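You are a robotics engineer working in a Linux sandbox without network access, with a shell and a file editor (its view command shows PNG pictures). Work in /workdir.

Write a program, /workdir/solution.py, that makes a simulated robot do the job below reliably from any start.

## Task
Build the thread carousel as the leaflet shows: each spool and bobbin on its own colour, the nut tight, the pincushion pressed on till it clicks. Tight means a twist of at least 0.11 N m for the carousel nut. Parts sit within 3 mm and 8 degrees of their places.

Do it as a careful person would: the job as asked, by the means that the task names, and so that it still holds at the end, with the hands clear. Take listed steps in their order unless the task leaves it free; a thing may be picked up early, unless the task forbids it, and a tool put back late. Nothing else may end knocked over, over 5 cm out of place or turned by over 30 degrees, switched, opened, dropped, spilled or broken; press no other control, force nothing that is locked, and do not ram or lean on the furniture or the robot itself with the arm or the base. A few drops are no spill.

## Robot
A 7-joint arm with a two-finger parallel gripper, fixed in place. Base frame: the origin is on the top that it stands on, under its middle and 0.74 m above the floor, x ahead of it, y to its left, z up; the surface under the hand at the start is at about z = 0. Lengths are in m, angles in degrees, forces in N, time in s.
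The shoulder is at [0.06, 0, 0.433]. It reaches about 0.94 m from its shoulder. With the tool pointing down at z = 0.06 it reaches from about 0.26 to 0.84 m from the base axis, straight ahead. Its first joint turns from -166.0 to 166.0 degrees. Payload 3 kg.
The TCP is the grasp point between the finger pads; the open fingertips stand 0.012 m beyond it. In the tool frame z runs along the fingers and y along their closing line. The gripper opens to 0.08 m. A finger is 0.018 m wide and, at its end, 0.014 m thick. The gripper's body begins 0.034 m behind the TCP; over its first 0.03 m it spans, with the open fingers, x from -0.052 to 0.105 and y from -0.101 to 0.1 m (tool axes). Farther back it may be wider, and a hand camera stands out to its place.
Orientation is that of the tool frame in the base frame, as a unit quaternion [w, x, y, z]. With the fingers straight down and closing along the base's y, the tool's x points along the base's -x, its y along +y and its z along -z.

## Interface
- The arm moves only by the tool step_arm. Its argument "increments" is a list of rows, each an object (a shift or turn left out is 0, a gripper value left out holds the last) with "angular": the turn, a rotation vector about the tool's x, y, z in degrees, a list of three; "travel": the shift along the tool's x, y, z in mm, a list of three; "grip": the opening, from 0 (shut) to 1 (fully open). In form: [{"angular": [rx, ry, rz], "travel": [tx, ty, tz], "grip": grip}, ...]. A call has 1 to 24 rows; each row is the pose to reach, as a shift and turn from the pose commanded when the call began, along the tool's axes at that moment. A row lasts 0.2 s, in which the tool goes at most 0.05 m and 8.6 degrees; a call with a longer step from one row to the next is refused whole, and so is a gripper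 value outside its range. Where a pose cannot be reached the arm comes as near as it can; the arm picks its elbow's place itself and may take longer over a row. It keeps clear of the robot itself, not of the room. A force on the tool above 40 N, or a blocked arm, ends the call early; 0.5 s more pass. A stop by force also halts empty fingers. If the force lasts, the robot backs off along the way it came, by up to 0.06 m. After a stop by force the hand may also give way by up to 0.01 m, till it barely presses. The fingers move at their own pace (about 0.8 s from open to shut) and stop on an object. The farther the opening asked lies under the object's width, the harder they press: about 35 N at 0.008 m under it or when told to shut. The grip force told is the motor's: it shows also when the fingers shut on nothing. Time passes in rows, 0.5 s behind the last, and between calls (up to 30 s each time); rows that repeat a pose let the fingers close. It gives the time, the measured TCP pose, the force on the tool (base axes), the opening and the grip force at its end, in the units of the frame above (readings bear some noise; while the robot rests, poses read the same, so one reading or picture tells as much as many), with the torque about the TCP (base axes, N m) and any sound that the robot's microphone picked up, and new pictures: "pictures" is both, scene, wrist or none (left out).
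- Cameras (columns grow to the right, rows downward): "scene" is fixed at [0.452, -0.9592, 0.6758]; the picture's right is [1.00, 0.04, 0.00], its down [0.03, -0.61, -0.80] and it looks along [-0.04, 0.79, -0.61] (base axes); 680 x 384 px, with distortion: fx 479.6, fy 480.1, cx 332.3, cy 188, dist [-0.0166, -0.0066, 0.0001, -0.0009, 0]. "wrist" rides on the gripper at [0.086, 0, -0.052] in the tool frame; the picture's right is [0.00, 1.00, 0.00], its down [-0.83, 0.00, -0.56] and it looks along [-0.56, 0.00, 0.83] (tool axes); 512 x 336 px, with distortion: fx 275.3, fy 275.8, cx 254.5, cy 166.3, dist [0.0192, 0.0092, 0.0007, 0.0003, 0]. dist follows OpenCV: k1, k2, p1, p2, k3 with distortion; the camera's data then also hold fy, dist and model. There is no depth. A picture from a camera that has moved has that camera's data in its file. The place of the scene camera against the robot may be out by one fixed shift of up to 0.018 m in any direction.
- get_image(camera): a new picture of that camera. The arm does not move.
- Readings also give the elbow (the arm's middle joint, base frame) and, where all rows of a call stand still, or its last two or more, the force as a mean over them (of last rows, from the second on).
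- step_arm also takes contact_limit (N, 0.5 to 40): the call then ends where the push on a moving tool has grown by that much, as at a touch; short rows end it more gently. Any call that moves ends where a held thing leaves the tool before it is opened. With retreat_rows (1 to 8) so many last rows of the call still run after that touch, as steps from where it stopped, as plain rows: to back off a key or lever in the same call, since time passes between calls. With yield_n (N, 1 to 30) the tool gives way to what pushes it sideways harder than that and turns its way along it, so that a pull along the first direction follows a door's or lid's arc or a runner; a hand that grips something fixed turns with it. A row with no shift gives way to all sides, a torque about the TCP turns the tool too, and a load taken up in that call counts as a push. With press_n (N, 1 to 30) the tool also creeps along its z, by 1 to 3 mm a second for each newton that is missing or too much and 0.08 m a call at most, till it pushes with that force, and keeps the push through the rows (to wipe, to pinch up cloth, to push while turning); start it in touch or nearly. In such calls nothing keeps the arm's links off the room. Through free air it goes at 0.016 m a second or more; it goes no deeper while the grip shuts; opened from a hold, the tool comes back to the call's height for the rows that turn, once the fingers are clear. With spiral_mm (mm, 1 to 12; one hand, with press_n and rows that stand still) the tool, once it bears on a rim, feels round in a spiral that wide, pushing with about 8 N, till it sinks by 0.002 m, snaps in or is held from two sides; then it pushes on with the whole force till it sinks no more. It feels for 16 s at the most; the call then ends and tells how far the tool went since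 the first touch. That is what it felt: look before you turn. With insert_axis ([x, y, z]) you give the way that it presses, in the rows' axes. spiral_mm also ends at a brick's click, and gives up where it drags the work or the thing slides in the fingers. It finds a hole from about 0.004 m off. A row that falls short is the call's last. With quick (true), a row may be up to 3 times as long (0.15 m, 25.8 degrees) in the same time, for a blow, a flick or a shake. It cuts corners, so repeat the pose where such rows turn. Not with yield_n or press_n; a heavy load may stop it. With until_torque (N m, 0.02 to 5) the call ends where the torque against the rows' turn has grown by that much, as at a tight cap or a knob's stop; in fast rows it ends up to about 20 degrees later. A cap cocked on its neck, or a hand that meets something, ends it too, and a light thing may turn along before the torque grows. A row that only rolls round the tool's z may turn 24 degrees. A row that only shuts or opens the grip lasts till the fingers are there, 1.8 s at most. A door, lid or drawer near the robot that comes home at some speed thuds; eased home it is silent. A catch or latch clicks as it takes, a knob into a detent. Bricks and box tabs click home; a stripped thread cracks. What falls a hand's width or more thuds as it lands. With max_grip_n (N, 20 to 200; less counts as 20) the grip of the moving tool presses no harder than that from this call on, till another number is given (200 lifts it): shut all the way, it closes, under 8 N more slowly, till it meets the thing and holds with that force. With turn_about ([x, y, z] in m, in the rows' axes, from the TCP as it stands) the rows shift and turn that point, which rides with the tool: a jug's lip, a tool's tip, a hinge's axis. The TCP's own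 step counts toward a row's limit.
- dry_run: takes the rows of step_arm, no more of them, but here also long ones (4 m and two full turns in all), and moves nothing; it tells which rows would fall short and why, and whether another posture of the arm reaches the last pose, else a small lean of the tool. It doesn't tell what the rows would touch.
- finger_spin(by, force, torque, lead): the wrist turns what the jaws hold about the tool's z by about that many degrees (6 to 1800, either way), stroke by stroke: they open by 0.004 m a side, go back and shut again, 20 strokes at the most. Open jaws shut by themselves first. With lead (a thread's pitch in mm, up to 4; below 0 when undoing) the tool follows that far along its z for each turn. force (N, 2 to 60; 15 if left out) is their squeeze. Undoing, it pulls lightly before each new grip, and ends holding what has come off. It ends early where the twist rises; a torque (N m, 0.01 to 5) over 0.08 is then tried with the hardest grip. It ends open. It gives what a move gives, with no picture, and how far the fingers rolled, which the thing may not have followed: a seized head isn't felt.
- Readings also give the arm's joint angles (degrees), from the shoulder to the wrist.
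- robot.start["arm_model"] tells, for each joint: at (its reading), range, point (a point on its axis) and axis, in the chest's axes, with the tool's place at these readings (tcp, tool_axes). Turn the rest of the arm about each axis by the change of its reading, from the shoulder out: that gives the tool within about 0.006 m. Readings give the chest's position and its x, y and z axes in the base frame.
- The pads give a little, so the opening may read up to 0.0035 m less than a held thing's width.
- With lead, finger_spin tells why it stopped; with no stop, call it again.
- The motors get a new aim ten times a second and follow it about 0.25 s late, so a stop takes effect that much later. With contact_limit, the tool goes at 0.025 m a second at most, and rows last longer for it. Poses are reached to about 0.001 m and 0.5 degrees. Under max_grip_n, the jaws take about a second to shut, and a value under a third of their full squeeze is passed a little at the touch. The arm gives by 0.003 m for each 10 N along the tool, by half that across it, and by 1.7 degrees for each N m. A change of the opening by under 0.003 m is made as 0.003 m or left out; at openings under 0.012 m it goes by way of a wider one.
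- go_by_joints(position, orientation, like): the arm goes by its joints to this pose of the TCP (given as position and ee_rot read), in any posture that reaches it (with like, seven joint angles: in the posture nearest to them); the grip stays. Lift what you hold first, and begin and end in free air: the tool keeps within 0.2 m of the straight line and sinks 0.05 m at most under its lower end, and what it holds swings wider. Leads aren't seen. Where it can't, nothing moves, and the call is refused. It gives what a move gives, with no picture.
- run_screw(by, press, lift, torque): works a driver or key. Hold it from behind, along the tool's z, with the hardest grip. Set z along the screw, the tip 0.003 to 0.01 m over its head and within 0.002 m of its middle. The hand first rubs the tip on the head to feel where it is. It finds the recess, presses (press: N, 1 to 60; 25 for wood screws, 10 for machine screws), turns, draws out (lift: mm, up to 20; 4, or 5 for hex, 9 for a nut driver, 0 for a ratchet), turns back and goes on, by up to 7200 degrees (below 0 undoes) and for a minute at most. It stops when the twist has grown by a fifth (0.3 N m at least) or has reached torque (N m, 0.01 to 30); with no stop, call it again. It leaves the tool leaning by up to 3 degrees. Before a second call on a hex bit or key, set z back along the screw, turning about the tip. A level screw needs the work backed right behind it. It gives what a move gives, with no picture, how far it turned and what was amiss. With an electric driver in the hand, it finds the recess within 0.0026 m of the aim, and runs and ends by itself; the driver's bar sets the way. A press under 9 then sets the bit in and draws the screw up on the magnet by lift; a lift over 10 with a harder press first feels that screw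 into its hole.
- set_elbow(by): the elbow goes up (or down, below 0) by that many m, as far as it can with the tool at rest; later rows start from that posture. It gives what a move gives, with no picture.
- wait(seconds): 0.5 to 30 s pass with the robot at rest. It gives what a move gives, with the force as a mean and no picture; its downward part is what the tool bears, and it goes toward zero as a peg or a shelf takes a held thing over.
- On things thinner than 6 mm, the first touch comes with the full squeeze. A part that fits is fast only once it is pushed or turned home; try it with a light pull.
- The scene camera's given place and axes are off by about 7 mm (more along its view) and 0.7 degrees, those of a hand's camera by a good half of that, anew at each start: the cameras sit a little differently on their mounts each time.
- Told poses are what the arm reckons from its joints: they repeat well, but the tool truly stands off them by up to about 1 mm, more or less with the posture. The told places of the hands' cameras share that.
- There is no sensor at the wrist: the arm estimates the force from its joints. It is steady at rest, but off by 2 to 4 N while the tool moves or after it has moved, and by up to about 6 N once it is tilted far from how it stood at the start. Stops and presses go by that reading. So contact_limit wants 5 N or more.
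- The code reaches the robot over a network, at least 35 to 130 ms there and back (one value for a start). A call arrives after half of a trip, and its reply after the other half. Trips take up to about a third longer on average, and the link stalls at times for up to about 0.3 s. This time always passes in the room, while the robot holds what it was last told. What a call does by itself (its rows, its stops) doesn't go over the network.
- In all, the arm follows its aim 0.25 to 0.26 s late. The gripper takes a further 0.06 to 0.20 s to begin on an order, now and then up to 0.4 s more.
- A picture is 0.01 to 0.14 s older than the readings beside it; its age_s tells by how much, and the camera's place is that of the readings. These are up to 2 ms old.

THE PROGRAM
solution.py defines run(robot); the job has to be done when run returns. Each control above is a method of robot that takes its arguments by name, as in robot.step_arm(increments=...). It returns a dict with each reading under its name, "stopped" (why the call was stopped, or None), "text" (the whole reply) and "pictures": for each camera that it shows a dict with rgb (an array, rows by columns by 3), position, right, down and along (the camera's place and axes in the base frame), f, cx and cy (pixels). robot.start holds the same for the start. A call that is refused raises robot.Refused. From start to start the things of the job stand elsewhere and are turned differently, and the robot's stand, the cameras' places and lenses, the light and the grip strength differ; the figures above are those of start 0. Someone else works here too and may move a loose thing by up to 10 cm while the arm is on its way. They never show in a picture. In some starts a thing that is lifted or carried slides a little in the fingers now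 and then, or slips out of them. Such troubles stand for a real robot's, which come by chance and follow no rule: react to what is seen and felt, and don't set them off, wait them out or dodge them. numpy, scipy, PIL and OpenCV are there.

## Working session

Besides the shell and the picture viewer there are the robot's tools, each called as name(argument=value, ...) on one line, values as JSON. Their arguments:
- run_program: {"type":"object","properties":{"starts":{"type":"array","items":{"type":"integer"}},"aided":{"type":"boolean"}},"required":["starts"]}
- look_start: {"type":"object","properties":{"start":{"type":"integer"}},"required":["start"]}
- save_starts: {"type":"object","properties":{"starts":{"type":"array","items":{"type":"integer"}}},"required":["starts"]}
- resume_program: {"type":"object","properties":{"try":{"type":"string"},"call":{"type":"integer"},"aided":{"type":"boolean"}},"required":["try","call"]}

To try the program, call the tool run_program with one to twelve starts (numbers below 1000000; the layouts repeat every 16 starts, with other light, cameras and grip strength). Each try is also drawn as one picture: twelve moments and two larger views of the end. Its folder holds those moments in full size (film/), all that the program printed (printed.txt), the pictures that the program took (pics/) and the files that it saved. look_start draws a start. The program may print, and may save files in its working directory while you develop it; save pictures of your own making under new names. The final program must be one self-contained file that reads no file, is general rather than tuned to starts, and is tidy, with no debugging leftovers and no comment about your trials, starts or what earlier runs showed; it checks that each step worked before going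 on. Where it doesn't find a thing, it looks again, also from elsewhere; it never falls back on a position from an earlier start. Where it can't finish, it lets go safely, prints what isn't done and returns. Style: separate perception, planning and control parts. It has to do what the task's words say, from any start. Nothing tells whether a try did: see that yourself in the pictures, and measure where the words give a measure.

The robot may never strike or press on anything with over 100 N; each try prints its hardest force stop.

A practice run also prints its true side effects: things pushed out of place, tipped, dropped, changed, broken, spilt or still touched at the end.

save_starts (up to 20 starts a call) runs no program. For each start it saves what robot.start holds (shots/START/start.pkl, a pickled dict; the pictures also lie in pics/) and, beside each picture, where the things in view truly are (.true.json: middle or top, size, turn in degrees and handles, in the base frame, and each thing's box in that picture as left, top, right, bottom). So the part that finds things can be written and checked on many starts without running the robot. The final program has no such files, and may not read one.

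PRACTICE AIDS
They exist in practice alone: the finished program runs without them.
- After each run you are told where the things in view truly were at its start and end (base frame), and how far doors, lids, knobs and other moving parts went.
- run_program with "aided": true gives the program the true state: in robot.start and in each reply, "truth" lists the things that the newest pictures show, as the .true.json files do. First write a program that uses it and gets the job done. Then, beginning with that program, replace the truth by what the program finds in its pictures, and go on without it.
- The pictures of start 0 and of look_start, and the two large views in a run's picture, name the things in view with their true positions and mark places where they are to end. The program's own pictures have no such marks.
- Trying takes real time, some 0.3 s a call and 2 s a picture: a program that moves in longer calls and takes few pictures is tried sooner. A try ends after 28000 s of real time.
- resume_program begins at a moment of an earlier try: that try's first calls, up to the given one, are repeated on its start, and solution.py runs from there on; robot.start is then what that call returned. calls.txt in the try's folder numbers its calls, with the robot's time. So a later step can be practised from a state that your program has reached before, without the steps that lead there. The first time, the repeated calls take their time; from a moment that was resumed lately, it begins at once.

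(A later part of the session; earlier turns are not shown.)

```bash
cd /workdir; cat src/80_handle.py; cat dev/nutflip.py
```

```text
# =============================================================================
# Handling the parts
# =============================================================================

class Handler:
    """Takes parts, puts them on the post or a peg, and sets them down."""

    SQUEEZE = 25        # N between the fingers
    TOUCH = 6           # N that count as a contact
    PRESS = 33          # N, at the most, for the pincushion's click
    TIGHT = 0.18        # N m on the nut
    PITCH_MM = 1.25     # of the nut's thread
    FULL_THREAD = 1500  # degrees that the nut runs, at the least, before it seats
    # Offsets in mm from the axis, at which a part is tried on its post or peg.
    PROBES = ((0, 0), (0, 0), (0.9, 0), (-0.9, 0), (0, 0.9), (0, -0.9), (1.8, 0), (-1.8, 0))

    def __init__(self, cell, surveyor, planner):
        self.cell, self.arm, self.world = cell, cell.arm, cell.world
        self.surveyor, self.planner = surveyor, planner
        self.false_alarm = False

    def expect_in_place(self, carrier, in_place):
        """A doubt about the carousel's place counts, unless a close look has just proved it unfounded."""
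        if not in_place and not self.false_alarm:
            raise Moved(f"the {carrier} is not where it was")

    def go_to(self, station):
        """Travels to the station's entry and makes sure that the arm can do the errand from there."""
        try:
            self.cell.travel(station.entry, station.posture)
            if not self.arm.can_follow(line(station.entry, station.pose, 0.02)):
                raise NoWay("the arm cannot reach all the way")
        except (NoWay, Bump):
            self.planner.refused.append(station.pose)
            raise

    def back_off(self, pose):
        self.arm.move(pose, 0.012)

    def pick(self, station, views):
        """Takes a part, after a last look from just above it, and checks that it is held."""
        name = station.hold.name
        self.arm.set_opening(station.opening)
        self.go_to(station)
        planned = self.world.parts[name]
        seen = self.surveyor.confirm(name, self.cell.look(), views)
        if seen is None:
            raise Trouble(f"the {name} has moved")
        self.world.put(name, seen)
        goal, entry = station.pose.moved(seen.p - planned.p), station.entry.moved(seen.p - planned.p)
        arrived = self.arm.follow([entry] + line(entry, goal, 0.003) + [goal], contact_limit=self.TOUCH)
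        if not arrived and norm(self.arm.pose.p - goal.p) > 2 * MM:
            self.back_off(entry)
            self.planner.refused.append(station.pose)
            raise Trouble(f"the hand met something on its way to the {name}")
        self.arm.set_opening(0.0, max_grip_n=self.SQUEEZE, pictures="wrist")
        if abs(self.arm.opening - station.hold.width) > 0.005:
            self.arm.set_opening(station.opening)
            self.back_off(entry)
            self.planner.refused.append(station.pose)
            raise Trouble(f"the fingers did not close on the {name}")
        view = self.cell.last_view()
        self.cell.held = self.surveyor.just_gripped(Hold.squared(name, view.tool.inverse() @ seen), view)
        del self.world.parts[name]
        self.back_off(entry)
        self.cell.check_grip()

    def feel_hold(self):
        """Measures the held part anew, and notices if it has been lost. Returns the view."""
        view = self.cell.look()
        if self.arm.opening < self.cell.held.width - 0.003:
            self.cell.check_grip()
        self.cell.held = self.surveyor.in_hand(self.cell.held, view)
        return view

    def aim(self):
        """Lines the held part up just over its post or peg. Returns the tool's pose with it home."""
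        name = self.cell.held.name
        carrier = CARRIERS[name]
        for look in range(5):
            view = self.feel_hold()
            self.expect_in_place(carrier, self.surveyor.follow_carrier(carrier, [view], self.cell.held))
            if name in FASTENED and abs(self.cell.held.pitch) > grip_of(name).pitches[1] + 5:
                raise Trouble(f"the {name} has turned in the fingers")
            seat, rise = self.world.seat(name)
            part, told = view.tool @ self.cell.held.pose, self.arm.told
            R = seat.R @ part.R.T if SHAPES[name].pegs else swing(part.axis, seat.axis)
            R = R if np.degrees(norm(rotation_vector(R))) > 2 else np.eye(3)
            lower_end = part.p - self.cell.held.shape.height / 2 * (part.axis - seat.axis @ R)
            home = Pose(seat.p + R @ (told.p - lower_end), R @ told.R)
            hover = home.moved((rise + 0.003) * seat.axis)
            if look and norm(hover.p - told.p) < 0.9 * MM:
                break
            self.arm.move(hover, 0.004, contact_limit=self.TOUCH + 4)
            if self.arm.reading["stopped"]:
                self.back_off(told)
                self.cell.check_grip()
                raise Moved(f"the {name} met something over the {carrier}")
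        return home

    def lower(self, home, offset, end):
        """Comes down at an offset in mm from the axis, till a touch or the height end. Returns the height."""
        seat, rise = self.world.seat(self.cell.held.name)
        across = home.R[:, 1]
        aside = (offset[0] * unit(np.cross(across, seat.axis)) + offset[1] * across) * MM
        hover = home.moved((rise + 0.003) * seat.axis + aside)
        inside = home.moved(max(rise - 0.004, end) * seat.axis + aside)
        last = inside if end >= rise - 0.004 else home.moved(end * seat.axis)
        path = [hover] * 2 + line(hover, inside, 0.001) + line(inside, last, 0.003) + [last]
        touch = self.TOUCH + 4 if self.cell.held.name == "pincushion" else self.TOUCH
        for _ in range(3):
            arrived = self.arm.follow(path, contact_limit=touch)
            height = (self.arm.pose.p - home.p) @ seat.axis
            if arrived or not end + 0.004 < height < rise - 0.012:
                break
            path = line(self.arm.told, last, 0.002) + [last]  # It only rubs on the post.
        return height

    def thread(self, station):
        """Lowers the held part onto its post or peg as far as the hand can go with it."""
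        name = self.cell.held.name
        self.go_to(station)
        seat, rise = self.world.seat(name)
        entered = rise - 0.005
        if name == "nut":
            # The nut drops only a little onto the thread, so the post's top is felt first.
            home = self.aim()
            entered = self.lower(home, (0, 4), rise - 0.004) - 1.2 * MM
            self.back_off(self.arm.told.moved(0.005 * seat.axis))
        for offset in self.PROBES:
            home = self.aim()
            end = max(((station.pose @ self.cell.held.pose).p - seat.p) @ seat.axis, 0.0)
            if self.lower(home, offset, end) < max(end + 0.002, entered):
                return
            self.back_off(home.moved((rise + 0.006) * seat.axis))
        raise Trouble(f"the {name} does not go on")

    def press_home(self):
        """Pushes the held part along the post till it clicks, or else tries it with a light pull."""
        axis, start = self.world.parts["foot"].axis, self.arm.told
        for depth in np.arange(0.002, 0.022, 0.002):
            if self.arm.clicked or self.arm.force @ axis > self.PRESS:
                break
            self.arm.move(start.moved(-depth * axis), 0.001)
        self.arm.move(Pose(self.arm.pose.p, start.R), 0.002)
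        if not self.arm.clicked and self.arm.move(self.arm.told.moved(0.005 * axis), 0.0005, contact_limit=5):
            self.back_off(self.arm.told.moved(0.02 * axis))
            raise Trouble(f"the {self.cell.held.name} did not click")

    def screw_down(self):
        """Turns the nut down its whole thread till it is tight, with the tool along the post."""
        seat, hold = self.world.seat("nut")[0], self.cell.held
        self.world.parts["nut"], self.cell.held = self.arm.pose @ hold.pose, None
        height, turned = (self.arm.pose.p - seat.p) @ seat.axis, 0.0
        for angle in (180, 900, 900, 600, 600, 600):
            tight = self.arm.spin(angle, self.PITCH_MM, self.TIGHT)
            turned += self.arm.reading["fingers rolled"]
            sunk = min(turned / 360 * self.PITCH_MM * MM, height - hold.pose.p[2] + 0.001)
            upright = swing(self.arm.told.axis, -seat.axis) @ self.arm.told.R
            self.arm.move(Pose(seat.p + (height - sunk) * seat.axis, upright))
            if tight and self.arm.spin(30, self.PITCH_MM, self.TIGHT):
                if turned > self.FULL_THREAD:
                    return
                break
        self.unscrew(hold)
        raise Trouble("the nut did not run down its thread")

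    def unscrew(self, hold):
        """Takes the nut off again, so that it can be started afresh."""
        for _ in range(4):
            self.arm.spin(-1200, -self.PITCH_MM)
            if self.arm.opening < hold.width + 0.001:
                self.cell.held = hold
                del self.world.parts["nut"]
                break
        self.back_off(self.arm.told.moved(0.04 * self.world.parts["foot"].axis))

    def let_go(self, opening, back):
        hold = self.cell.held
        if hold:
            self.arm.set_opening(opening)
            self.world.parts[hold.name], self.cell.held = self.arm.pose @ hold.pose, None
        self.back_off(self.arm.told.moved(back))

    def install(self):
        """Puts the held part on its seat. The nut and the pincushion are felt to become fast there."""
        name = self.cell.held.name
        if name == "large tier":
            self.expect_in_place("foot", self.surveyor.foot_in_place())
        station = self.planner.seating(self.world, self.cell.held)
        if station is None:
            raise Trouble(f"the {name} cannot be put on as it is held")
        self.arm.clicked = False
        self.thread(station)
        if name == "nut":
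            self.screw_down()
        elif name == "pincushion":
            self.press_home()
        self.let_go(station.opening, station.back + 0.01 * UP)
        self.world.parts[name].p = self.world.seat(name)[0].p
        self.false_alarm = False

    def set_down(self):
        """Lowers the held part onto a free spot of the mat and lets go."""
        name = self.cell.held.name
        for station in self.planner.set_downs(self.world, self.cell.held)[:4]:
            try:
                self.go_to(station)
            except NoWay:
                continue
            self.feel_hold()
            descent = line(station.entry, station.pose, 0.003) + [station.pose]
            self.arm.follow(descent, contact_limit=self.TOUCH)
            self.let_go(station.opening, station.back)
            return
        raise Trouble(f"there is no place for the {name}")
from cs import *
import glob,os
from multiprocessing import Pool
def flipped(shape,pose,at):
    return pose@Pose(np.array([0,0,2*at]),turn([1,0,0],180))
def one(run):
    out=[]; fs=sorted(glob.glob(f'/workdir/runs/{run}/cases/*.pkl')); cs=[]
    for f in fs[-60:]:
        c=pickle.load(open(f,'rb'))
        if 'confirm' in c['stack'] or ('pick' in c['stack'] and 'look' in c['stack'] and 'nut' in c['world'].parts and norm(c['pose'].p-c['world'].parts['nut'].p)<.06):
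            k=fs.index(f); V=[case(g) for g in fs[k-2:k]]; W=c['world']; F=Finder(W,'nut',[v['view'] for v in V]); p=W.parts['nut']
            a=F.refine(p); b=F.refine(flipped(SHAPES['nut'],p,-.0025))
            out.append('%s#%d tilt %.0f p%.2f e%.2f m%.2f | flip %.0f p%.2f e%.2f m%.2f'%(run[-4:],c['n'],angle_between(a.pose.axis,UP),a.paint,a.edges,a.merit,angle_between(b.pose.axis,UP),b.paint,b.edges,b.merit))
    return out
for r in Pool(2).imap(one,sys.argv[1:]): print(*r,sep='\n')
```

```bash
cd /workdir; cat src/75_survey.py src/90_job.py
```

```text
# =============================================================================
# Keeping track of the parts
# =============================================================================

def pad_axes(tool):
    """Columns: level along the pads, across them, and up along them."""
    across = tool.R[:, 1]
    sideways = unit(np.cross(across, UP))
    return np.column_stack([sideways, across, np.cross(sideways, across)])


class Surveyor:
    """Keeps the world's parts in step with what the hand's camera sees."""

    BOARD, TABLE = (0.47, 0.27), (0.7, 0.45)
    # Parts that are easy to tell come first, so that they can be masked in the search for the rest.
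    SEARCH_ORDER = ["large tier", "foot", "small tier", "pincushion", "dish", *SPOOLS, "nut", "red bobbin",
                    "green bobbin", "blue bobbin", "yellow bobbin", "first ring", "second ring"]

    def __init__(self, cell):
        self.cell, self.world = cell, cell.world

    def take_stock(self):
        """Finds the board, calibrates the hand's camera and finds every part."""
        views = self.cell.find_board()
        for name in self.SEARCH_ORDER[:2]:
            if not self.search(name, views, self.world.mat, self.BOARD):
                views += self.cell.sweep()
                if not self.search(name, views, self.world.mat, self.BOARD):
                    raise Trouble(f"the {name} is not in sight")
        self.cell.unknown_height = 0.08
        views = self.cell.calibrate(self.world.parts["large tier"], views) + self.cell.sweep()
        self.cell.place_board(views, 0.02)
        missing = [name for name in self.SEARCH_ORDER
                   if not self.search(name, views, self.world.mat, self.BOARD)]
        for name in missing:
            self.find_again(name)
        self.cell.unknown_height = 0.0

    def search(self, name, views, middle, half_sizes, aloft=False):
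        """Looks for the part in a rectangle and records its pose. Returns whether it was found."""
        sighting = Finder(self.world, name, views, aloft).search(middle, half_sizes)
        found = sighting is not None and (sighting.sharp if aloft else sighting.sure)
        if found:
            self.world.put(name, sighting.pose)
        return found

    def views_of(self, point, distance, earlier=()):
        """The earlier views and two more from other sides."""
        views = list(earlier)
        for _ in range(2):
            views.append(self.cell.look_at(point, distance, unlike=views))
        return views

    def find_again(self, name):
        """Looks round the place where the part was last, on the board and the carousel, then farther off."""
        views = []
        if name in self.world.parts:
            views = self.views_of(self.world.parts[name].p, 0.34)
            if self.search(name, views, self.world.parts[name], (0.16, 0.16)):
                return
        views += self.cell.sweep()
        if self.search(name, views, self.world.mat, self.BOARD):
            return
        if "foot" in self.world.built and name != "foot":
            foot = self.world.parts["foot"]
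            around = self.views_of(foot.p, 0.22, self.views_of(foot.p, 0.22))
            if self.search(name, around, foot, (0.08, 0.08), aloft=True):
                return
        for x, y in ((0.5, 0), (0.3, -0.3), (-0.1, -0.3), (-0.45, 0.1)):
            with suppress(NoWay):
                views.append(self.cell.look_at(self.world.mat.world([x, y, 0]), 0.4))
        if not self.search(name, views, self.world.mat, self.TABLE):
            raise Trouble(f"the {name} is not in sight")

    def inspect(self, name):
        """Measures a loose part and its neighbours from near by. Returns the views."""
        for _ in range(3):
            pose = self.world.parts[name]
            views = self.views_of(pose.p, 0.17 + SHAPES[name].radius)
            aloft = self.world.is_on_carousel(name)
            finder = Finder(self.world, name, views, aloft)
            sighting = finder.improve(finder.refine(pose))
            if sighting.sharp if aloft else sighting.sure:
                self.world.put(name, sighting.pose)
                self.watch(views, name)
                return views
            if not self.search(name, views, pose, (0.12, 0.12), aloft):
                self.find_again(name)
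        raise Trouble(f"the {name} cannot be made out")

    def watch(self, views, target):
        """Follows the other loose parts that these views show."""
        for name in self.world.loose():
            pose = self.world.parts[name]
            if name == target or norm(pose.p - self.world.parts[target].p) > 0.2 + SHAPES[name].radius:
                continue
            finder = Finder(self.world, name, views)
            sighting = finder.judge(pose)
            if sighting.seen > 1.0 and not sighting.sure:
                sighting = finder.refine(pose)
                if sighting.sure:
                    self.world.put(name, sighting.pose)
                elif sighting.paint < 0 and not self.search(name, views, pose, (0.12, 0.12)):
                    self.find_again(name)

    def confirm(self, name, view, earlier):
        """The part's pose if this last view before the grasp still shows it, else None."""
        pose, aloft = self.world.parts[name], self.world.is_on_carousel(name)
        now = Finder(self.world, name, [view], aloft)
        sighting = now.judge(now.fitted(pose, (1.5, 1.5, 1.5, 3, 3, 10), rough=1.5 * MM))
        gone = sighting.paint < 0 and sighting.edges < 0.55
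        if sighting.seen > 0.4 and (gone or norm(sighting.pose.p - pose.p) > 3 * MM):
            return None
        return Finder(self.world, name, earlier + [view], aloft).refine(pose).pose

    def just_gripped(self, hold, view):
        """The hold as this view shows it, the closing fingers having nudged the part a little."""
        finder = Finder(self.world, hold.name, [view], aloft=True)
        axes = pad_axes(view.tool)
        pose = finder.fitted(view.tool @ hold.pose, (0.4, 0.3, 0.6, 0.3, 0.5, 0.3), axes, 1.5 * MM)
        return Hold(hold.name, view.tool.inverse() @ pose, axes[:, 2] @ view.tool.R)

    def in_hand(self, hold, view):
        """The hold as this view shows it. A part may have slid down between the pads, or swung round."""
        finder = Finder(self.world, hold.name, [view], aloft=True)
        pose, axes = view.tool @ hold.pose, pad_axes(view.tool)

        def slid(start, slack=(0.1, 0.3, 2, 0.3, 0.5, 0.3), rough=1.5 * MM):
            return finder.judge(finder.fitted(start, slack, axes, rough))

        best = slid(pose)
        falls = np.arange(-0.006, min(hold.shape.height, 0.03) + 0.012, 0.003)
        lower = best_of([slid(pose.moved(-fall * axes[:, 2])) for fall in falls])
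        best = lower if lower.merit > best.merit + 0.15 else best
        if best.edges < 0.72:
            starts = [pose.moved(-fall * view.tool.R @ hold.up) for fall in np.arange(0.003, 0.02, 0.004)]
            starts += [Pose(best.pose.p, turn(axes[:, 1], angle) @ pose.R) for angle in range(-36, 37, 12)]
            others = [slid(start, (2, 0.3, 2, 2, 15, 5)) for start in starts]
            if hold.shape.pegs:
                hub = pose.world(0.3 * hold.shape.height * UP)
                for angle, twist in product(range(-16, 17, 8), (-9, 0, 9)):
                    R = turn(axes[:, 1], angle)
                    start = Pose(hub + R @ (pose.p - hub), R @ pose.R @ turn(UP, twist))
                    others.append(slid(start, (5, 1, 5, 5, 15, 15), 3 * MM))
            other = best_of(others)
            best = other if other.merit > best.merit + 0.65 else best
        turned = angle_between(best.pose.axis, pose.axis) > 2 or bool(hold.shape.pegs)
        changed = turned or norm(best.pose.p - pose.p) > 0.4 * MM
        return replace(hold, pose=view.tool.inverse() @ best.pose) if changed else hold

    def follow_carrier(self, carrier, views, held=None):
        """Brings the foot or a tier on it up to date. Returns whether it is where it was thought.

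        Once the foot is covered, the topmost tier shows where its post stands.
        """
        name = self.world.topmost() if carrier == "foot" else carrier
        world = self.world.without()
        if held:
            world.parts[held.name] = views[0].tool @ held.pose
        finder, pose = Finder(world, name, views, aloft=True), world.parts[name]
        slack = (2, 2, 0.15, 0.05, 0.05, 20) if name == "foot" else (1.5, 1.5, 0.3, 0.5, 0.5, 20)
        sighting = finder.judge(finder.fitted(pose, slack, rough=2 * MM))
        found = sighting.sure or (sighting.edges > 0.75 and sighting.seen > 0.3)
        if found:
            (self.world.put if name == carrier else self.world.put_with_carousel)(name, sighting.pose)
        return found or sighting.seen < 0.4

    def foot_in_place(self):
        """Looks past the held tier, which will hide the foot once it is over the post."""
        pose = self.world.parts["foot"]
        finder = Finder(self.world, "foot", self.views_of(pose.p - 0.05 * UP, 0.36), aloft=True)
        sighting = finder.judge(finder.fitted(pose, (2, 2, 0.15, 0.05, 0.05, 20)))
        return sighting.paint > 0.1 and sighting.edges > 0.4 and norm(sighting.pose.p - pose.p) < 4 * MM

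    def find_carousel(self):
        """Finds the carousel anew, by its topmost tier or else the foot. Returns whether it had moved."""
        name = self.world.topmost()
        before = self.world.parts[name]
        if name == "foot":
            self.inspect(name)
            return norm(self.world.parts[name].p - before.p) > 2 * MM
        views, sightings = self.views_of(before.p, 0.32), []
        bare = Finder(self.world.without(*self.world.built), name, views, aloft=True)
        for pose in [before] + bare.level_guesses(before, 0.12, 8):
            for rough in (8 * MM, 4 * MM, 2 * MM):
                world = self.world.without()
                world.put_with_carousel(name, pose)
                finder = Finder(world, name, views, aloft=True)
                pose = finder.fitted(pose, (8, 8, 0.3, 0.3, 0.3, 20), rough=rough)
            sightings.append(finder.judge(pose))
        best = best_of(sightings)
        if not best.sure or best.edges < 0.65:
            raise Moved("the carousel cannot be made out")
        self.world.put_with_carousel(name, best.pose)
        return norm(best.pose.p - before.p) > 2 * MM or angle_between(best.pose.R[:, 0], before.R[:, 0]) > 3

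    def on_seat(self, name):
        """Looks for the part on its post or peg and records where it is. Returns whether it is home."""
        views = []
        for _ in range(3):
            views = self.views_of(self.world.seat(name)[0].p, 0.17 + SHAPES[name].radius, views)
            if not self.follow_carrier(CARRIERS[name], views):
                with suppress(Moved):
                    self.find_carousel()
            seat, rise = self.world.seat(name)
            R = swing(self.world.parts[name].axis, seat.axis) @ self.world.parts[name].R
            finder = Finder(self.world, name, views, aloft=True)
            sighting = self.on_axis(finder, Pose(seat.p, R))
            if not sighting.sharp:
                sighting = best_of([self.on_axis(finder, Pose(seat.p + up * seat.axis, R))
                                    for up in np.arange(0, rise + 0.003, 0.004)])
            if sighting.sharp and norm(sighting.pose.p - seat.p) < 2.5 * MM:
                self.world.parts[name] = Pose(seat.p, swing(sighting.pose.axis, seat.axis) @ sighting.pose.R)
                return True
        self.world.parts[name] = sighting.pose if sighting.sharp else Pose(seat.p, R)
        return False

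    @staticmethod
    def on_axis(finder, pose):
        """Fits a part that can only turn about its axis and shift a little."""
        if finder.shape.pegs and finder.judge(pose).paint < 0.5:
            pose = max((pose @ Pose(np.zeros(3), turn(UP, angle)) for angle in range(0, 360, 6)),
                       key=lambda turned: finder.judge(turned).paint)
        return finder.judge(finder.fitted(pose, (2, 2, 3, 2, 2, 20)))

# =============================================================================
# The job
# =============================================================================

class Job:
    """Takes the leaflet's steps in their order and checks each before the next."""

    ROUNDS = 12  # attempts at one step
    BUMPS = 3    # unforeseen contacts before the job is given up

    def __init__(self, robot):
        self.cell = Workcell(robot)
        self.world = self.cell.world
        self.planner = Planner(self.cell.kinematics)
        self.surveyor = Surveyor(self.cell)
        self.handler = Handler(self.cell, self.surveyor, self.planner)
        self.carousel_moved = False
        self.bumps = 0

    def run(self):
        self.surveyor.take_stock()
        self.persist(self.stand, "foot")
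        self.make_room()
        for name in ORDER[1:]:
            self.persist(self.build, name)
        self.cell.park()

    def persist(self, step, name):
        """Repeats a step till it reports success."""
        for _ in range(self.ROUNDS):
            try:
                self.recover()
                if step(name):
                    return
            except Trouble as trouble:
                print(f"{name}: {trouble}")
                self.carousel_moved |= isinstance(trouble, Moved)
                self.bumps += isinstance(trouble, Bump)
                if self.bumps >= self.BUMPS:
                    raise
        raise Trouble(f"no attempt at the {name} succeeded")

    def recover(self):
        """Empties the hand, and finds the carousel if it has been moved."""
        self.cell.check_grip()
        if self.cell.held:
            self.handler.set_down()
        if self.carousel_moved:
            self.handler.false_alarm = not self.surveyor.find_carousel()
            self.carousel_moved = False
            if "large tier" not in self.world.built:
                self.make_room()

    def stand(self, name):
        """Sees to it that the foot stands level and wholly on the mat."""
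        views = self.surveyor.inspect(name)
        pose = self.world.parts[name]
        if pose.axis[2] > 0.9999 and (self.world.ground(pose.p + circle((0, 0), 0.055, 0)) == MAT[5]).all():
            self.world.built.append(name)
            return True
        in_the_way = self.planner.choose_site(self.world)
        if in_the_way:
            self.move_aside(in_the_way[0])
        else:
            self.move_aside(name, views)
        return False

    def make_room(self):
        """Moves away the parts that the tiers would shut in."""
        for name in ORDER[3:]:
            if self.bumps < self.BUMPS and not self.planner.can_take(self.world.ahead(name), name):
                with suppress(Trouble):
                    self.persist(self.move_aside, name)

    def move_aside(self, name, views=None, patience=2):
        """Puts the part on a free spot and returns True, or else only makes it easier to take."""
        views = views or self.surveyor.inspect(name)
        pick = self.planner.removal(self.world, name)
        blocker = not pick and patience and self.planner.blocker(self.world, name)
        if blocker:
            self.move_aside(blocker, patience=patience - 1)
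            return False
        pick = pick or self.planner.removal(self.world, name, (FINE, replace(ROUGH, berth=FINE.berth)))
        if not pick:
            raise Trouble(f"there is no way to take the {name}")
        self.handler.pick(pick, views)
        self.handler.set_down()
        return True

    def build(self, name):
        """Puts the part on its seat, unless it has fallen there. Returns False if it was only moved."""
        if not (self.world.lift_off(name) and name not in FASTENED and self.surveyor.on_seat(name)):
            views = self.surveyor.inspect(name)
            pick = self.planner.transfer(self.world, name)
            if pick is None:
                self.move_aside(name, views)
                return False
            self.handler.pick(pick, views)
            self.handler.install()
            if name not in FASTENED and not self.surveyor.on_seat(name):
                raise Trouble(f"the {name} is not on its seat")
        self.world.built.append(name)
        return True

    def give_up(self, trouble):
        """Empties the hand where nothing can fall, clears the work, and says what is left."""
        print(f"Stopped: {trouble}.")
        with suppress(Trouble):
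            if self.cell.held:
                self.handler.set_down()
            self.cell.park()
        print("Not done:", ", ".join(name for name in ORDER if name not in self.world.built))


def run(robot):
    job = Job(robot)
    try:
        job.run()
    except Exception as fault:  # Whatever has gone wrong, the hand is left empty and clear.
        job.give_up(fault)
```

```bash
cd /workdir; cat src/60_ctrl.py src/70_cell.py; cat dev/hook.py dev/stub.py dev/cs.py
```

```text
# =============================================================================
# Control
# =============================================================================

class Trouble(Exception):
    """A step did not go as planned; the caller may look again and retry."""


class NoWay(Trouble):
    """A move was not begun, as the arm cannot make it."""


class Bump(Trouble):
    """The arm was stopped on a way that was thought to be free."""


class Moved(Trouble):
    """The carousel has to be found anew."""


class Arm:
    """Moves the tool, keeping track of the pose that the robot was last told."""

    SHORT = "out of reach, approached as far as the arm can"

    def __init__(self, robot):
        self.robot = robot
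        self.reading = robot.start
        self.told = self.pose
        self.clicked = False

    @property
    def pose(self):
        w, x, y, z = self.reading["ee_rot"]
        return Pose(np.array(self.reading["position"]), Rotation.from_quat([x, y, z, w]).as_matrix())

    @property
    def posture(self):
        return np.radians(self.reading["joint angles"])

    @property
    def opening(self):
        return self.reading["opening"]

    @property
    def force(self):
        return np.array(self.reading.get("mean force") or self.reading["ft_force"])

    def note(self, reading, told=None):
        """Takes in a reply; after a stop the robot aims at about where it stands."""
        self.reading = reading
        arrived = told is not None and not reading["stopped"] and self.SHORT not in reading
        self.told = told if arrived else self.pose
        self.clicked |= any(sound in (reading.get("heard") or "") for sound in ("snap", "click"))
        return arrived

    def rows(self, poses):
        steps = [self.told.inverse() @ pose for pose in poses]
        return [{"travel": (step.p / MM).tolist(),
                 "angular": np.degrees(rotation_vector(step.R)).tolist()} for step in steps]

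    def call(self, control, **arguments):
        try:
            return getattr(self.robot, control)(**arguments)
        except self.robot.Refused as refusal:
            raise NoWay(f"{control} was refused: {refusal}") from None

    def can_follow(self, poses):
        return not self.call("dry_run", increments=self.rows(poses)).get("would fall short")

    def follow(self, poses, opening=None, pictures="none", **options):
        """Runs one row for each pose. Returns whether the last one was reached without a stop."""
        for first in range(0, len(poses), 20):
            part = poses[first:first + 20]
            rows = self.rows(part)
            if opening is not None:
                rows[0]["grip"] = float(np.clip(opening / FULL_OPENING, 0, 1))
            shown = pictures if first + 20 >= len(poses) else "none"
            if not self.note(self.call("step_arm", increments=rows, pictures=shown, **options), part[-1]):
                return False
        return True

    def move(self, pose, step=0.02, **options):
        """Goes straight to the pose, at most step in a row, and eases into it."""
        path = line(self.told, pose, step)
        before = path[-2] if len(path) > 1 else self.told
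        return self.follow(path[:-1] + [before.toward(pose, 0.75), pose, pose], **options)

    def rest(self, rows=1, **options):
        return self.follow([self.told] * rows, **options)

    def set_opening(self, opening, **options):
        self.rest(2, opening=opening, **options)

    def spin(self, angle, lead_mm, torque=0.3):
        """Screws what stands between the fingers on or off. Returns whether the twist rose to the torque."""
        self.note(self.call("finger_spin", by=angle, force=15, torque=torque, lead=lead_mm))
        stopped = self.reading["stopped"] or ""
        if "nothing" in stopped:
            raise Trouble("there is nothing between the fingers to turn")
        return "rose to the torque" in stopped

    def go_by_joints(self, pose, posture):
        x, y, z, w = Rotation.from_matrix(pose.R).as_quat().tolist()
        reading = self.call("go_by_joints", position=pose.p.tolist(), orientation=[w, x, y, z],
                            like=np.degrees(posture).tolist())
        return self.note(reading, pose)


# =============================================================================
# Looking and getting about
# =============================================================================

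class Workcell:
    """Ties the arm, the cameras and the planner to one picture of the world."""

    def __init__(self, robot):
        self.start = robot.start
        self.arm = Arm(robot)
        self.kinematics = Kinematics(robot.start)
        self.world = World()
        self.router = Router(self.kinematics, self.world)
        self.wrist, self.scene = Camera(), Camera()
        self.held = None
        self.unknown_height = 0.29

    def obstacles(self):
        """Till the leaflet and the parts are found, a slab of air over the board counts as taken."""
        solids = self.world.obstacles()
        if self.unknown_height:
            solids.add_box(self.world.mat, np.array([-0.45, 0.45, -0.25, 0.42, 0, self.unknown_height]), 0)
        return solids

    def cells(self):
        return hand_cells(self.arm.opening, self.held)

    def travel(self, pose, posture):
        """Goes by the joints through free air, and in straight lines out of and into tight places."""
        cells, solids, here = self.cells(), self.obstacles(), self.arm.told
        out, first = self.router.way_out(here, self.arm.posture, cells, solids)
        over, last = self.router.way_out(pose, posture, cells, solids)
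        route = self.router.route(first, last, cells, solids)
        if route is None:
            raise NoWay("no free way for the arm")
        if out is not here:
            self.expect(self.arm.move(out))
        stops = []
        for start, goal in zip([first] + route, route):
            stops += self.router.hops(start, goal)
        for stop in stops[:-1]:
            self.hop(self.router.tool_poses(stop)[0], stop)
        self.hop(over, last)
        if over is not pose:
            self.expect(self.arm.move(pose, 0.012))

    def hop(self, pose, posture, splits=2):
        """One move by the joints or, where the robot refuses that, its two halves."""
        try:
            arrived = self.arm.go_by_joints(pose, posture)
        except NoWay:
            if not splits:
                raise
            middle = (self.arm.posture + posture) / 2
            self.hop(self.router.tool_poses(middle)[0], middle, splits - 1)
            self.hop(pose, posture, splits - 1)
        else:
            self.expect(arrived)

    def expect(self, arrived):
        """Tells apart why a move through free air has ended early."""
        if not arrived:
            stopped = self.arm.reading["stopped"]
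            self.check_grip()
            raise Bump(f"the arm was stopped: {stopped}") if stopped else NoWay("the arm fell short")

    def check_grip(self):
        """Notices a part that has left the fingers, and expects it on the ground under the hand."""
        hold = self.held
        if hold is None:
            return
        self.arm.rest(3)
        if self.arm.opening < hold.width - 0.004:
            pose = self.arm.pose @ hold.pose
            pose.p[2] = self.world.ground(pose.p) + hold.shape.extent(pose.axis[2])
            self.world.parts[hold.name], self.held = pose, None
            raise Trouble(f"the {hold.name} slipped out of the fingers")

    def park(self):
        """Leaves the hand well clear of the work."""
        if self.world.mat is not None:
            self.look_at(self.world.mat.p, 0.45)

    def last_view(self):
        return View(self.arm.reading["pictures"]["wrist"], self.wrist, self.arm.pose, self.arm.opening)

    def look(self):
        self.arm.rest(pictures="wrist")
        return self.last_view()

    def viewpoints(self, target, distance, yaw, pitch, unlike):
        """Free poses of the hand that show the target, with their postures, the best first.

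        A held part is kept upright, and the target is seen past it in a corner of the picture.
        """
        ray, pitch = ([0.69, 0.35, 1], self.held.pitch) if self.held else ([0, -0.08, 1], pitch)
        aim = CAMERA.world(distance * unit(ray))
        yaws, pitches = np.array([(y, p) for y in range(0, 360, 15) for p in (-30, -15, 0, 15, 30, 45)]).T
        poses = [Pose(target - R @ aim, R) for R in map(tool_axes, yaws, pitches)]
        postures, costs = self.kinematics.solve(poses)
        sides = unit([(pose @ CAMERA).p - target for pose in poses])
        costs += ((pitches - pitch) / 30) ** 2 + 0.075 * np.abs(postures - self.arm.posture).sum(1)
        if yaw is not None:
            costs += (wrap(yaws - yaw) / 40) ** 2
        for view in unlike:
            apart = np.degrees(np.arccos(np.clip(sides @ unit(view.pose.p - target), -1, 1)))
            costs += 4 * np.maximum(1 - apart / 35, 0)
        solids, cells, screens = self.obstacles(), self.cells(), self.world.obstacles()
        for k in np.argsort(costs)[:min(40, (costs < 9).sum())]:
            sight = target + np.outer(np.linspace(0.07, distance, 15), sides[k])
            if (self.router.gaps(postures[k:k + 1], cells, solids)[0] > 0.012
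                    and screens.point_gaps(sight).min() > 0):
                yield poses[k], postures[k]

    def look_at(self, target, distance, yaw=None, pitch=15.0, unlike=()):
        """Takes a picture of the target from a free place, from another side than the views unlike."""
        for farther in (0.0, 0.05, 0.11, 0.2):
            for pose, posture in self.viewpoints(np.asarray(target), distance + farther, yaw, pitch, unlike):
                try:
                    self.travel(pose, posture)
                except NoWay:
                    continue
                view = self.look()
                if self.held:
                    view.fill(view.open, (view.tool @ self.held.pose).world(1.05 * self.held.shape.points), 0)
                return view
        raise NoWay("no place to look from")

    def glimpse_mat(self):
        """The mat's rough pose from the fixed camera, helped if need be by turning the hand's on the spot."""
        views = [View(self.start["pictures"]["scene"], self.scene)]
        self.scene.white = self.wrist.white = brightest_colour(views[0])
        for angle in (50, -100, 50, 0):
            mat = locate_mat(views, Pose(np.array([0.3, 0, 0])), 0.6, np.arange(-90, 90, 3), 0.01)
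            if mat:
                faces_robot = mat.local(np.zeros(3))[1] < 0
                return mat @ Pose(np.zeros(3), turn(UP, 0 if faces_robot else 180)), views
            self.expect(self.arm.move(self.arm.told @ Pose(np.zeros(3), turn(UP, angle))))
            views.append(self.look())
        raise Trouble("the mat is not in sight")

    def rise_clear(self):
        """Goes straight up over all that may stand on the board, then away from the wall behind it."""
        here, mat = self.arm.told, self.world.mat
        rise, retreat = 0.34 - here.p[2], mat.local(here.p)[1] - 0.22
        for far, direction in ((rise, UP), (retreat, -mat.R[:, 1])):
            if far > 0:
                self.arm.move(self.arm.told.moved(far * direction))

    def find_board(self):
        """The mat and the leaflet: first roughly, then closely from above."""
        mat, views = self.glimpse_mat()
        self.world.mat, self.world.leaflet = mat, locate_leaflet(views, mat)
        self.rise_clear()
        toward_leaflet = heading(mat.R[:, 1])
        views = [self.look_at(mat.world([x, 0.02, 0]), 0.48, toward_leaflet, 15) for x in (-0.15, 0.15)]
        self.wrist.white = np.mean([brightest_colour(view) for view in views], axis=0)
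        self.place_board(views, 0.12)
        self.unknown_height = 0.19
        return views

    def place_board(self, views, span):
        mat = locate_mat(views, self.world.mat, span, np.arange(-4, 4.1, 1), 0.005)
        mat = mat and locate_mat(views, mat, 0.01, np.arange(-0.9, 1, 0.3), 0.002)
        if mat is None:
            raise Trouble("the hand's camera does not see the mat")
        self.world.mat = mat
        self.world.leaflet = locate_leaflet(views, mat)

    def calibrate(self, tier, views):
        """Finds how the camera sits on the hand by seeing the large tier from several sides."""
        shape = SHAPES["large tier"]
        outward = heading(tier.p)
        for yaw, pitch in ((-80, 0), (-70, 30), (0, -15), (0, 30), (70, 30), (80, 0)):
            views = views + [self.look_at(tier.p - 0.02 * UP, 0.27, outward + yaw, pitch)]
            tier = fit(shape, tier, views, spreads=(8, 6, 5, 4, 3, 2), calibrate=True)
        self.world.parts["large tier"] = fit(shape, tier, views, calibrate=True)
        return views

    def sweep(self):
        """Two pictures of each third of the board."""
        views = []
        for x in (0.25, 0.0, -0.25):
            target = self.world.mat.world([x, 0, 0])
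            views.append(self.look_at(target, 0.33, heading(self.world.mat.R[:, 1]), 15))
            views.append(self.look_at(target, 0.33, None, 15, unlike=views[-1:]))
        return views

"""dev only: tracing wrappers"""
import core,time,functools,pickle,numpy as np
from core import *
from sv import named
T0=time.time(); J=[None]
def log(*a):
    with open('log.txt','a') as f: print('%4.0f'%(time.time()-T0),*a,file=f)
core.print=lambda *a:log('!!',*a)
def f1(v): return np.array2string(np.asarray(v,float),precision=1,suppress_small=True,separator=' ')
def S(s): return 'p%.2f e%.2f s%.1f'%(s.paint,s.edges,s.seen)
class Rob:
    def __init__(s,r): s.r=r; s.start=r.start; s.Refused=r.Refused; s.n=0; s.truth=r.start.get('truth'); s.pics=0
    def __getattr__(s,k):
        f=getattr(s.r,k)
        def g(**a):
            try: o=f(**a)
            except s.Refused:
                if k=='go_by_joints': log('   REFUSED after #%d'%s.n,'from',J[0].cell.arm.reading['joint angles'],J[0].cell.arm.reading['position'],'to',f1(a['like']),np.round(a['position'],3))
                raise
            s.n+=1
            if o.get('pictures'): s.pics+=1
            if o.get('truth'): s.truth=o['truth']
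            if (o.get('stopped') and 'as much as was asked' not in o['stopped']) or o.get('heard') or Arm.SHORT in o: log('   #%d'%s.n,k,'stopped:',(o.get('stopped') or '')[:110],'heard:',o.get('heard'),'F',o.get('ft_force'),'short' if Arm.SHORT in o else '')
            return o
        return g
def true_near(name,p):
    r=J[0].cell.arm.robot; kind={'foot':'foot'}.get(name,name.split()[-1])
    c=[np.array(t['centre']) for t in (r.truth or []) if kind in t['name'] and (kind!='tier' or t['name']==name)]
    return f1(1e3*min([p-x for x in c],key=norm)) if c else '-'
def wrapm(cls,name,after=None,before=None):
    f=getattr(cls,name)
    @functools.wraps(f)
    def g(self,*a,**k):
        if before: before(self,*a,**k)
        r=f(self,*a,**k)
        if after: after(self,r,*a,**k)
        return r
    setattr(cls,name,g)
def N(): return '#%d'%J[0].cell.arm.robot.n
def desc(st): return 'c%.1f(y%.0f p%.0f r%.0f o%.0f)'%(st.cost,heading(-st.pose.R[:,0]),np.degrees(np.arcsin(st.pose.R[2,0])),np.degrees(np.arcsin(st.pose.R[2,1])),st.opening*1e3)
def save(tag):
    j=J[0]; pickle.dump((j.world,j.cell.wrist,j.cell.scene,j.cell.held),open('state_%d.pkl'%j.cell.arm.robot.n,'wb'))
LAST=[None]
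wrapm(Finder,'judge',lambda s,r,*a,**k:LAST.__setitem__(0,r))
wrapm(Job,'__init__',lambda s,r,*a:J.__setitem__(0,s))
wrapm(Job,'build',before=lambda s,n:(log('==',n,N()),save(n)))
wrapm(Job,'move_aside',before=lambda s,n,*a,**k:(log('== aside',n,N()),save(n)))
wrapm(Surveyor,'on_seat',lambda s,r,n:log(' seated',r,S(LAST[0]),'off',f1(1e3*(LAST[0].pose.p-s.world.seat(n)[0].p)),'err',true_near(n,LAST[0].pose.p),N()))
wrapm(Surveyor,'take_stock',lambda s,r:log('stock',N(),'mount',f1(s.cell.wrist.mount.p*1e3)))
wrapm(Surveyor,'find_again',lambda s,r,n:log(' found again',n,f1(1e3*s.world.parts[n].p)),lambda s,n:log(' find again',n,N()))
wrapm(Surveyor,'inspect',lambda s,r,n:log(' inspect',n,f1(1e3*s.world.parts[n].p),'tilt %.0f'%angle_between(s.world.parts[n].axis,UP),'err',true_near(n,s.world.parts[n].p)))
wrapm(Surveyor,'confirm',lambda s,r,n,*a:log(' confirm',r and f1(1e3*(r.p-s.world.parts[n].p)),r and true_near(n,r.p),N()))
wrapm(Surveyor,'in_hand',lambda s,r,h,v,*a,**k:log(' in hand',f1(1e3*r.pose.p),'told',f1(1e3*s.cell.arm.told.local(v.tool.p)),'d',f1(1e3*(r.pose.p-h.pose.p)),'psi %.1f y %.1f'%(r.pitch,np.degrees(r.pose.axis[1])),S(Finder(s.world,h.name,[v],aloft=True).judge(v.tool@r.pose)),'o%.1f'%(1e3*s.cell.arm.opening),'err',true_near(h.name,(v.tool@r.pose).p),N()))
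wrapm(Surveyor,'follow_carrier',lambda s,r,n,*a:log(' carrier',r,S(LAST[0]),'yaw %.1f'%heading(LAST[0].pose.R[:,0]),'err',true_near(n,LAST[0].pose.p)))
wrapm(Handler,'pick',before=lambda s,st,v:log(' pick psi %.0f'%st.hold.pitch,'ends'*st.hold.by_ends,desc(st)))
wrapm(Handler,'thread',before=lambda s,st:(log(' thread',desc(st),N()),save('')))
wrapm(Handler,'let_go',before=lambda s,*a:s.cell.held and log(' let go at',f1(1e3*(s.arm.pose@s.cell.held.pose).p),'F',s.arm.reading['ft_force'],N()))
def restore(job,path):
    w,cam,sc,held=pickle.load(open(path,'rb')); job.world.__dict__.update(w.__dict__); job.cell.wrist=cam; job.cell.scene=sc; job.cell.held=held; job.cell.unknown_height=0
def resumed(robot,try_,call,start):
    r=Rob(robot); r.n=call
    if 'arm_model' not in r.start:
        print('no arm model in resumed start'); r.start=dict(r.start); r.start['arm_model']=pickle.load(open(f'/workdir/shots/{start%16}/start.pkl','rb'))['arm_model']
    j=Job(r); restore(j,f'/workdir/runs/{try_}/state_{call}.pkl'); return j

import os,sys
def dump(c,v):
    os.makedirs('cases',exist_ok=True); r=c.arm.robot; p=dict(c.arm.reading['pictures']['wrist']); p['rgb']=cv2.imencode('.png',p['rgb'])[1]
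    fr=sys._getframe(); st=[]
    while fr: st.append(fr.f_code.co_name); fr=fr.f_back
    pickle.dump(dict(pic=p,opening=c.arm.opening,world=c.world,cam=c.wrist,held=c.held,pose=c.arm.pose,told=c.arm.told,truth=r.truth,stack=st,n=r.n),open('cases/%04d.pkl'%r.n,'wb'))
wrapm(Workcell,'last_view',dump)
wrapm(Arm,'spin',lambda s,r,*a:log(' spin',a,r,'rolled',s.reading.get('fingers rolled'),f1(1e3*s.pose.p),'F',s.reading['ft_force'],N()))
wrapm(Handler,'press_home',lambda s,r:log(' pressed',r,s.arm.clicked,f1(1e3*s.arm.pose.p),'F',s.arm.reading['ft_force'],N()),lambda s:log(' press',f1(1e3*s.arm.pose.p)))
wrapm(Job,'stand',before=lambda s,n:(log('== stand',N()),save(n)))
wrapm(Job,'run',lambda s,r:log('DONE',N(),'t',s.cell.arm.reading['t']))
wrapm(Handler,'lower',lambda s,r,h,o,e:log(' lower',o,'end %.1f got %.1f rise %.1f'%(1e3*e,1e3*r,1e3*s.world.seat(s.cell.held.name)[1]),'STOP'*bool(s.arm.reading['stopped']),N()))
def run(robot):
    core.run(Rob(robot))
def _noroute(s,r,start,goal,cells,solids):
    if r is None:
        n=J[0].cell.arm.robot.n; log('   no route',n,'gaps',f1(1e3*s.gaps(np.array([start,goal]),cells,solids)))
        pickle.dump((s,start,goal,cells,solids),open('noroute_%d.pkl'%n,'wb'))
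wrapm(Router,'route',_noroute)
import sys; sys.path.insert(0,'/workdir/dev')
from hook import run
from sv import *
def case(f,cam=None):
    c=pickle.load(open(f,'rb')); p=dict(c['pic']); p['rgb']=cv2.imdecode(p['rgb'],1); c['view']=View(p,cam or c['cam'],c['pose'],c['opening']); c['age']=p.get('age_s'); return c
def cases(run,cam=None): return [case(f,cam) for f in sorted(glob.glob(f'/workdir/runs/{run}/cases/*.pkl'))]
```

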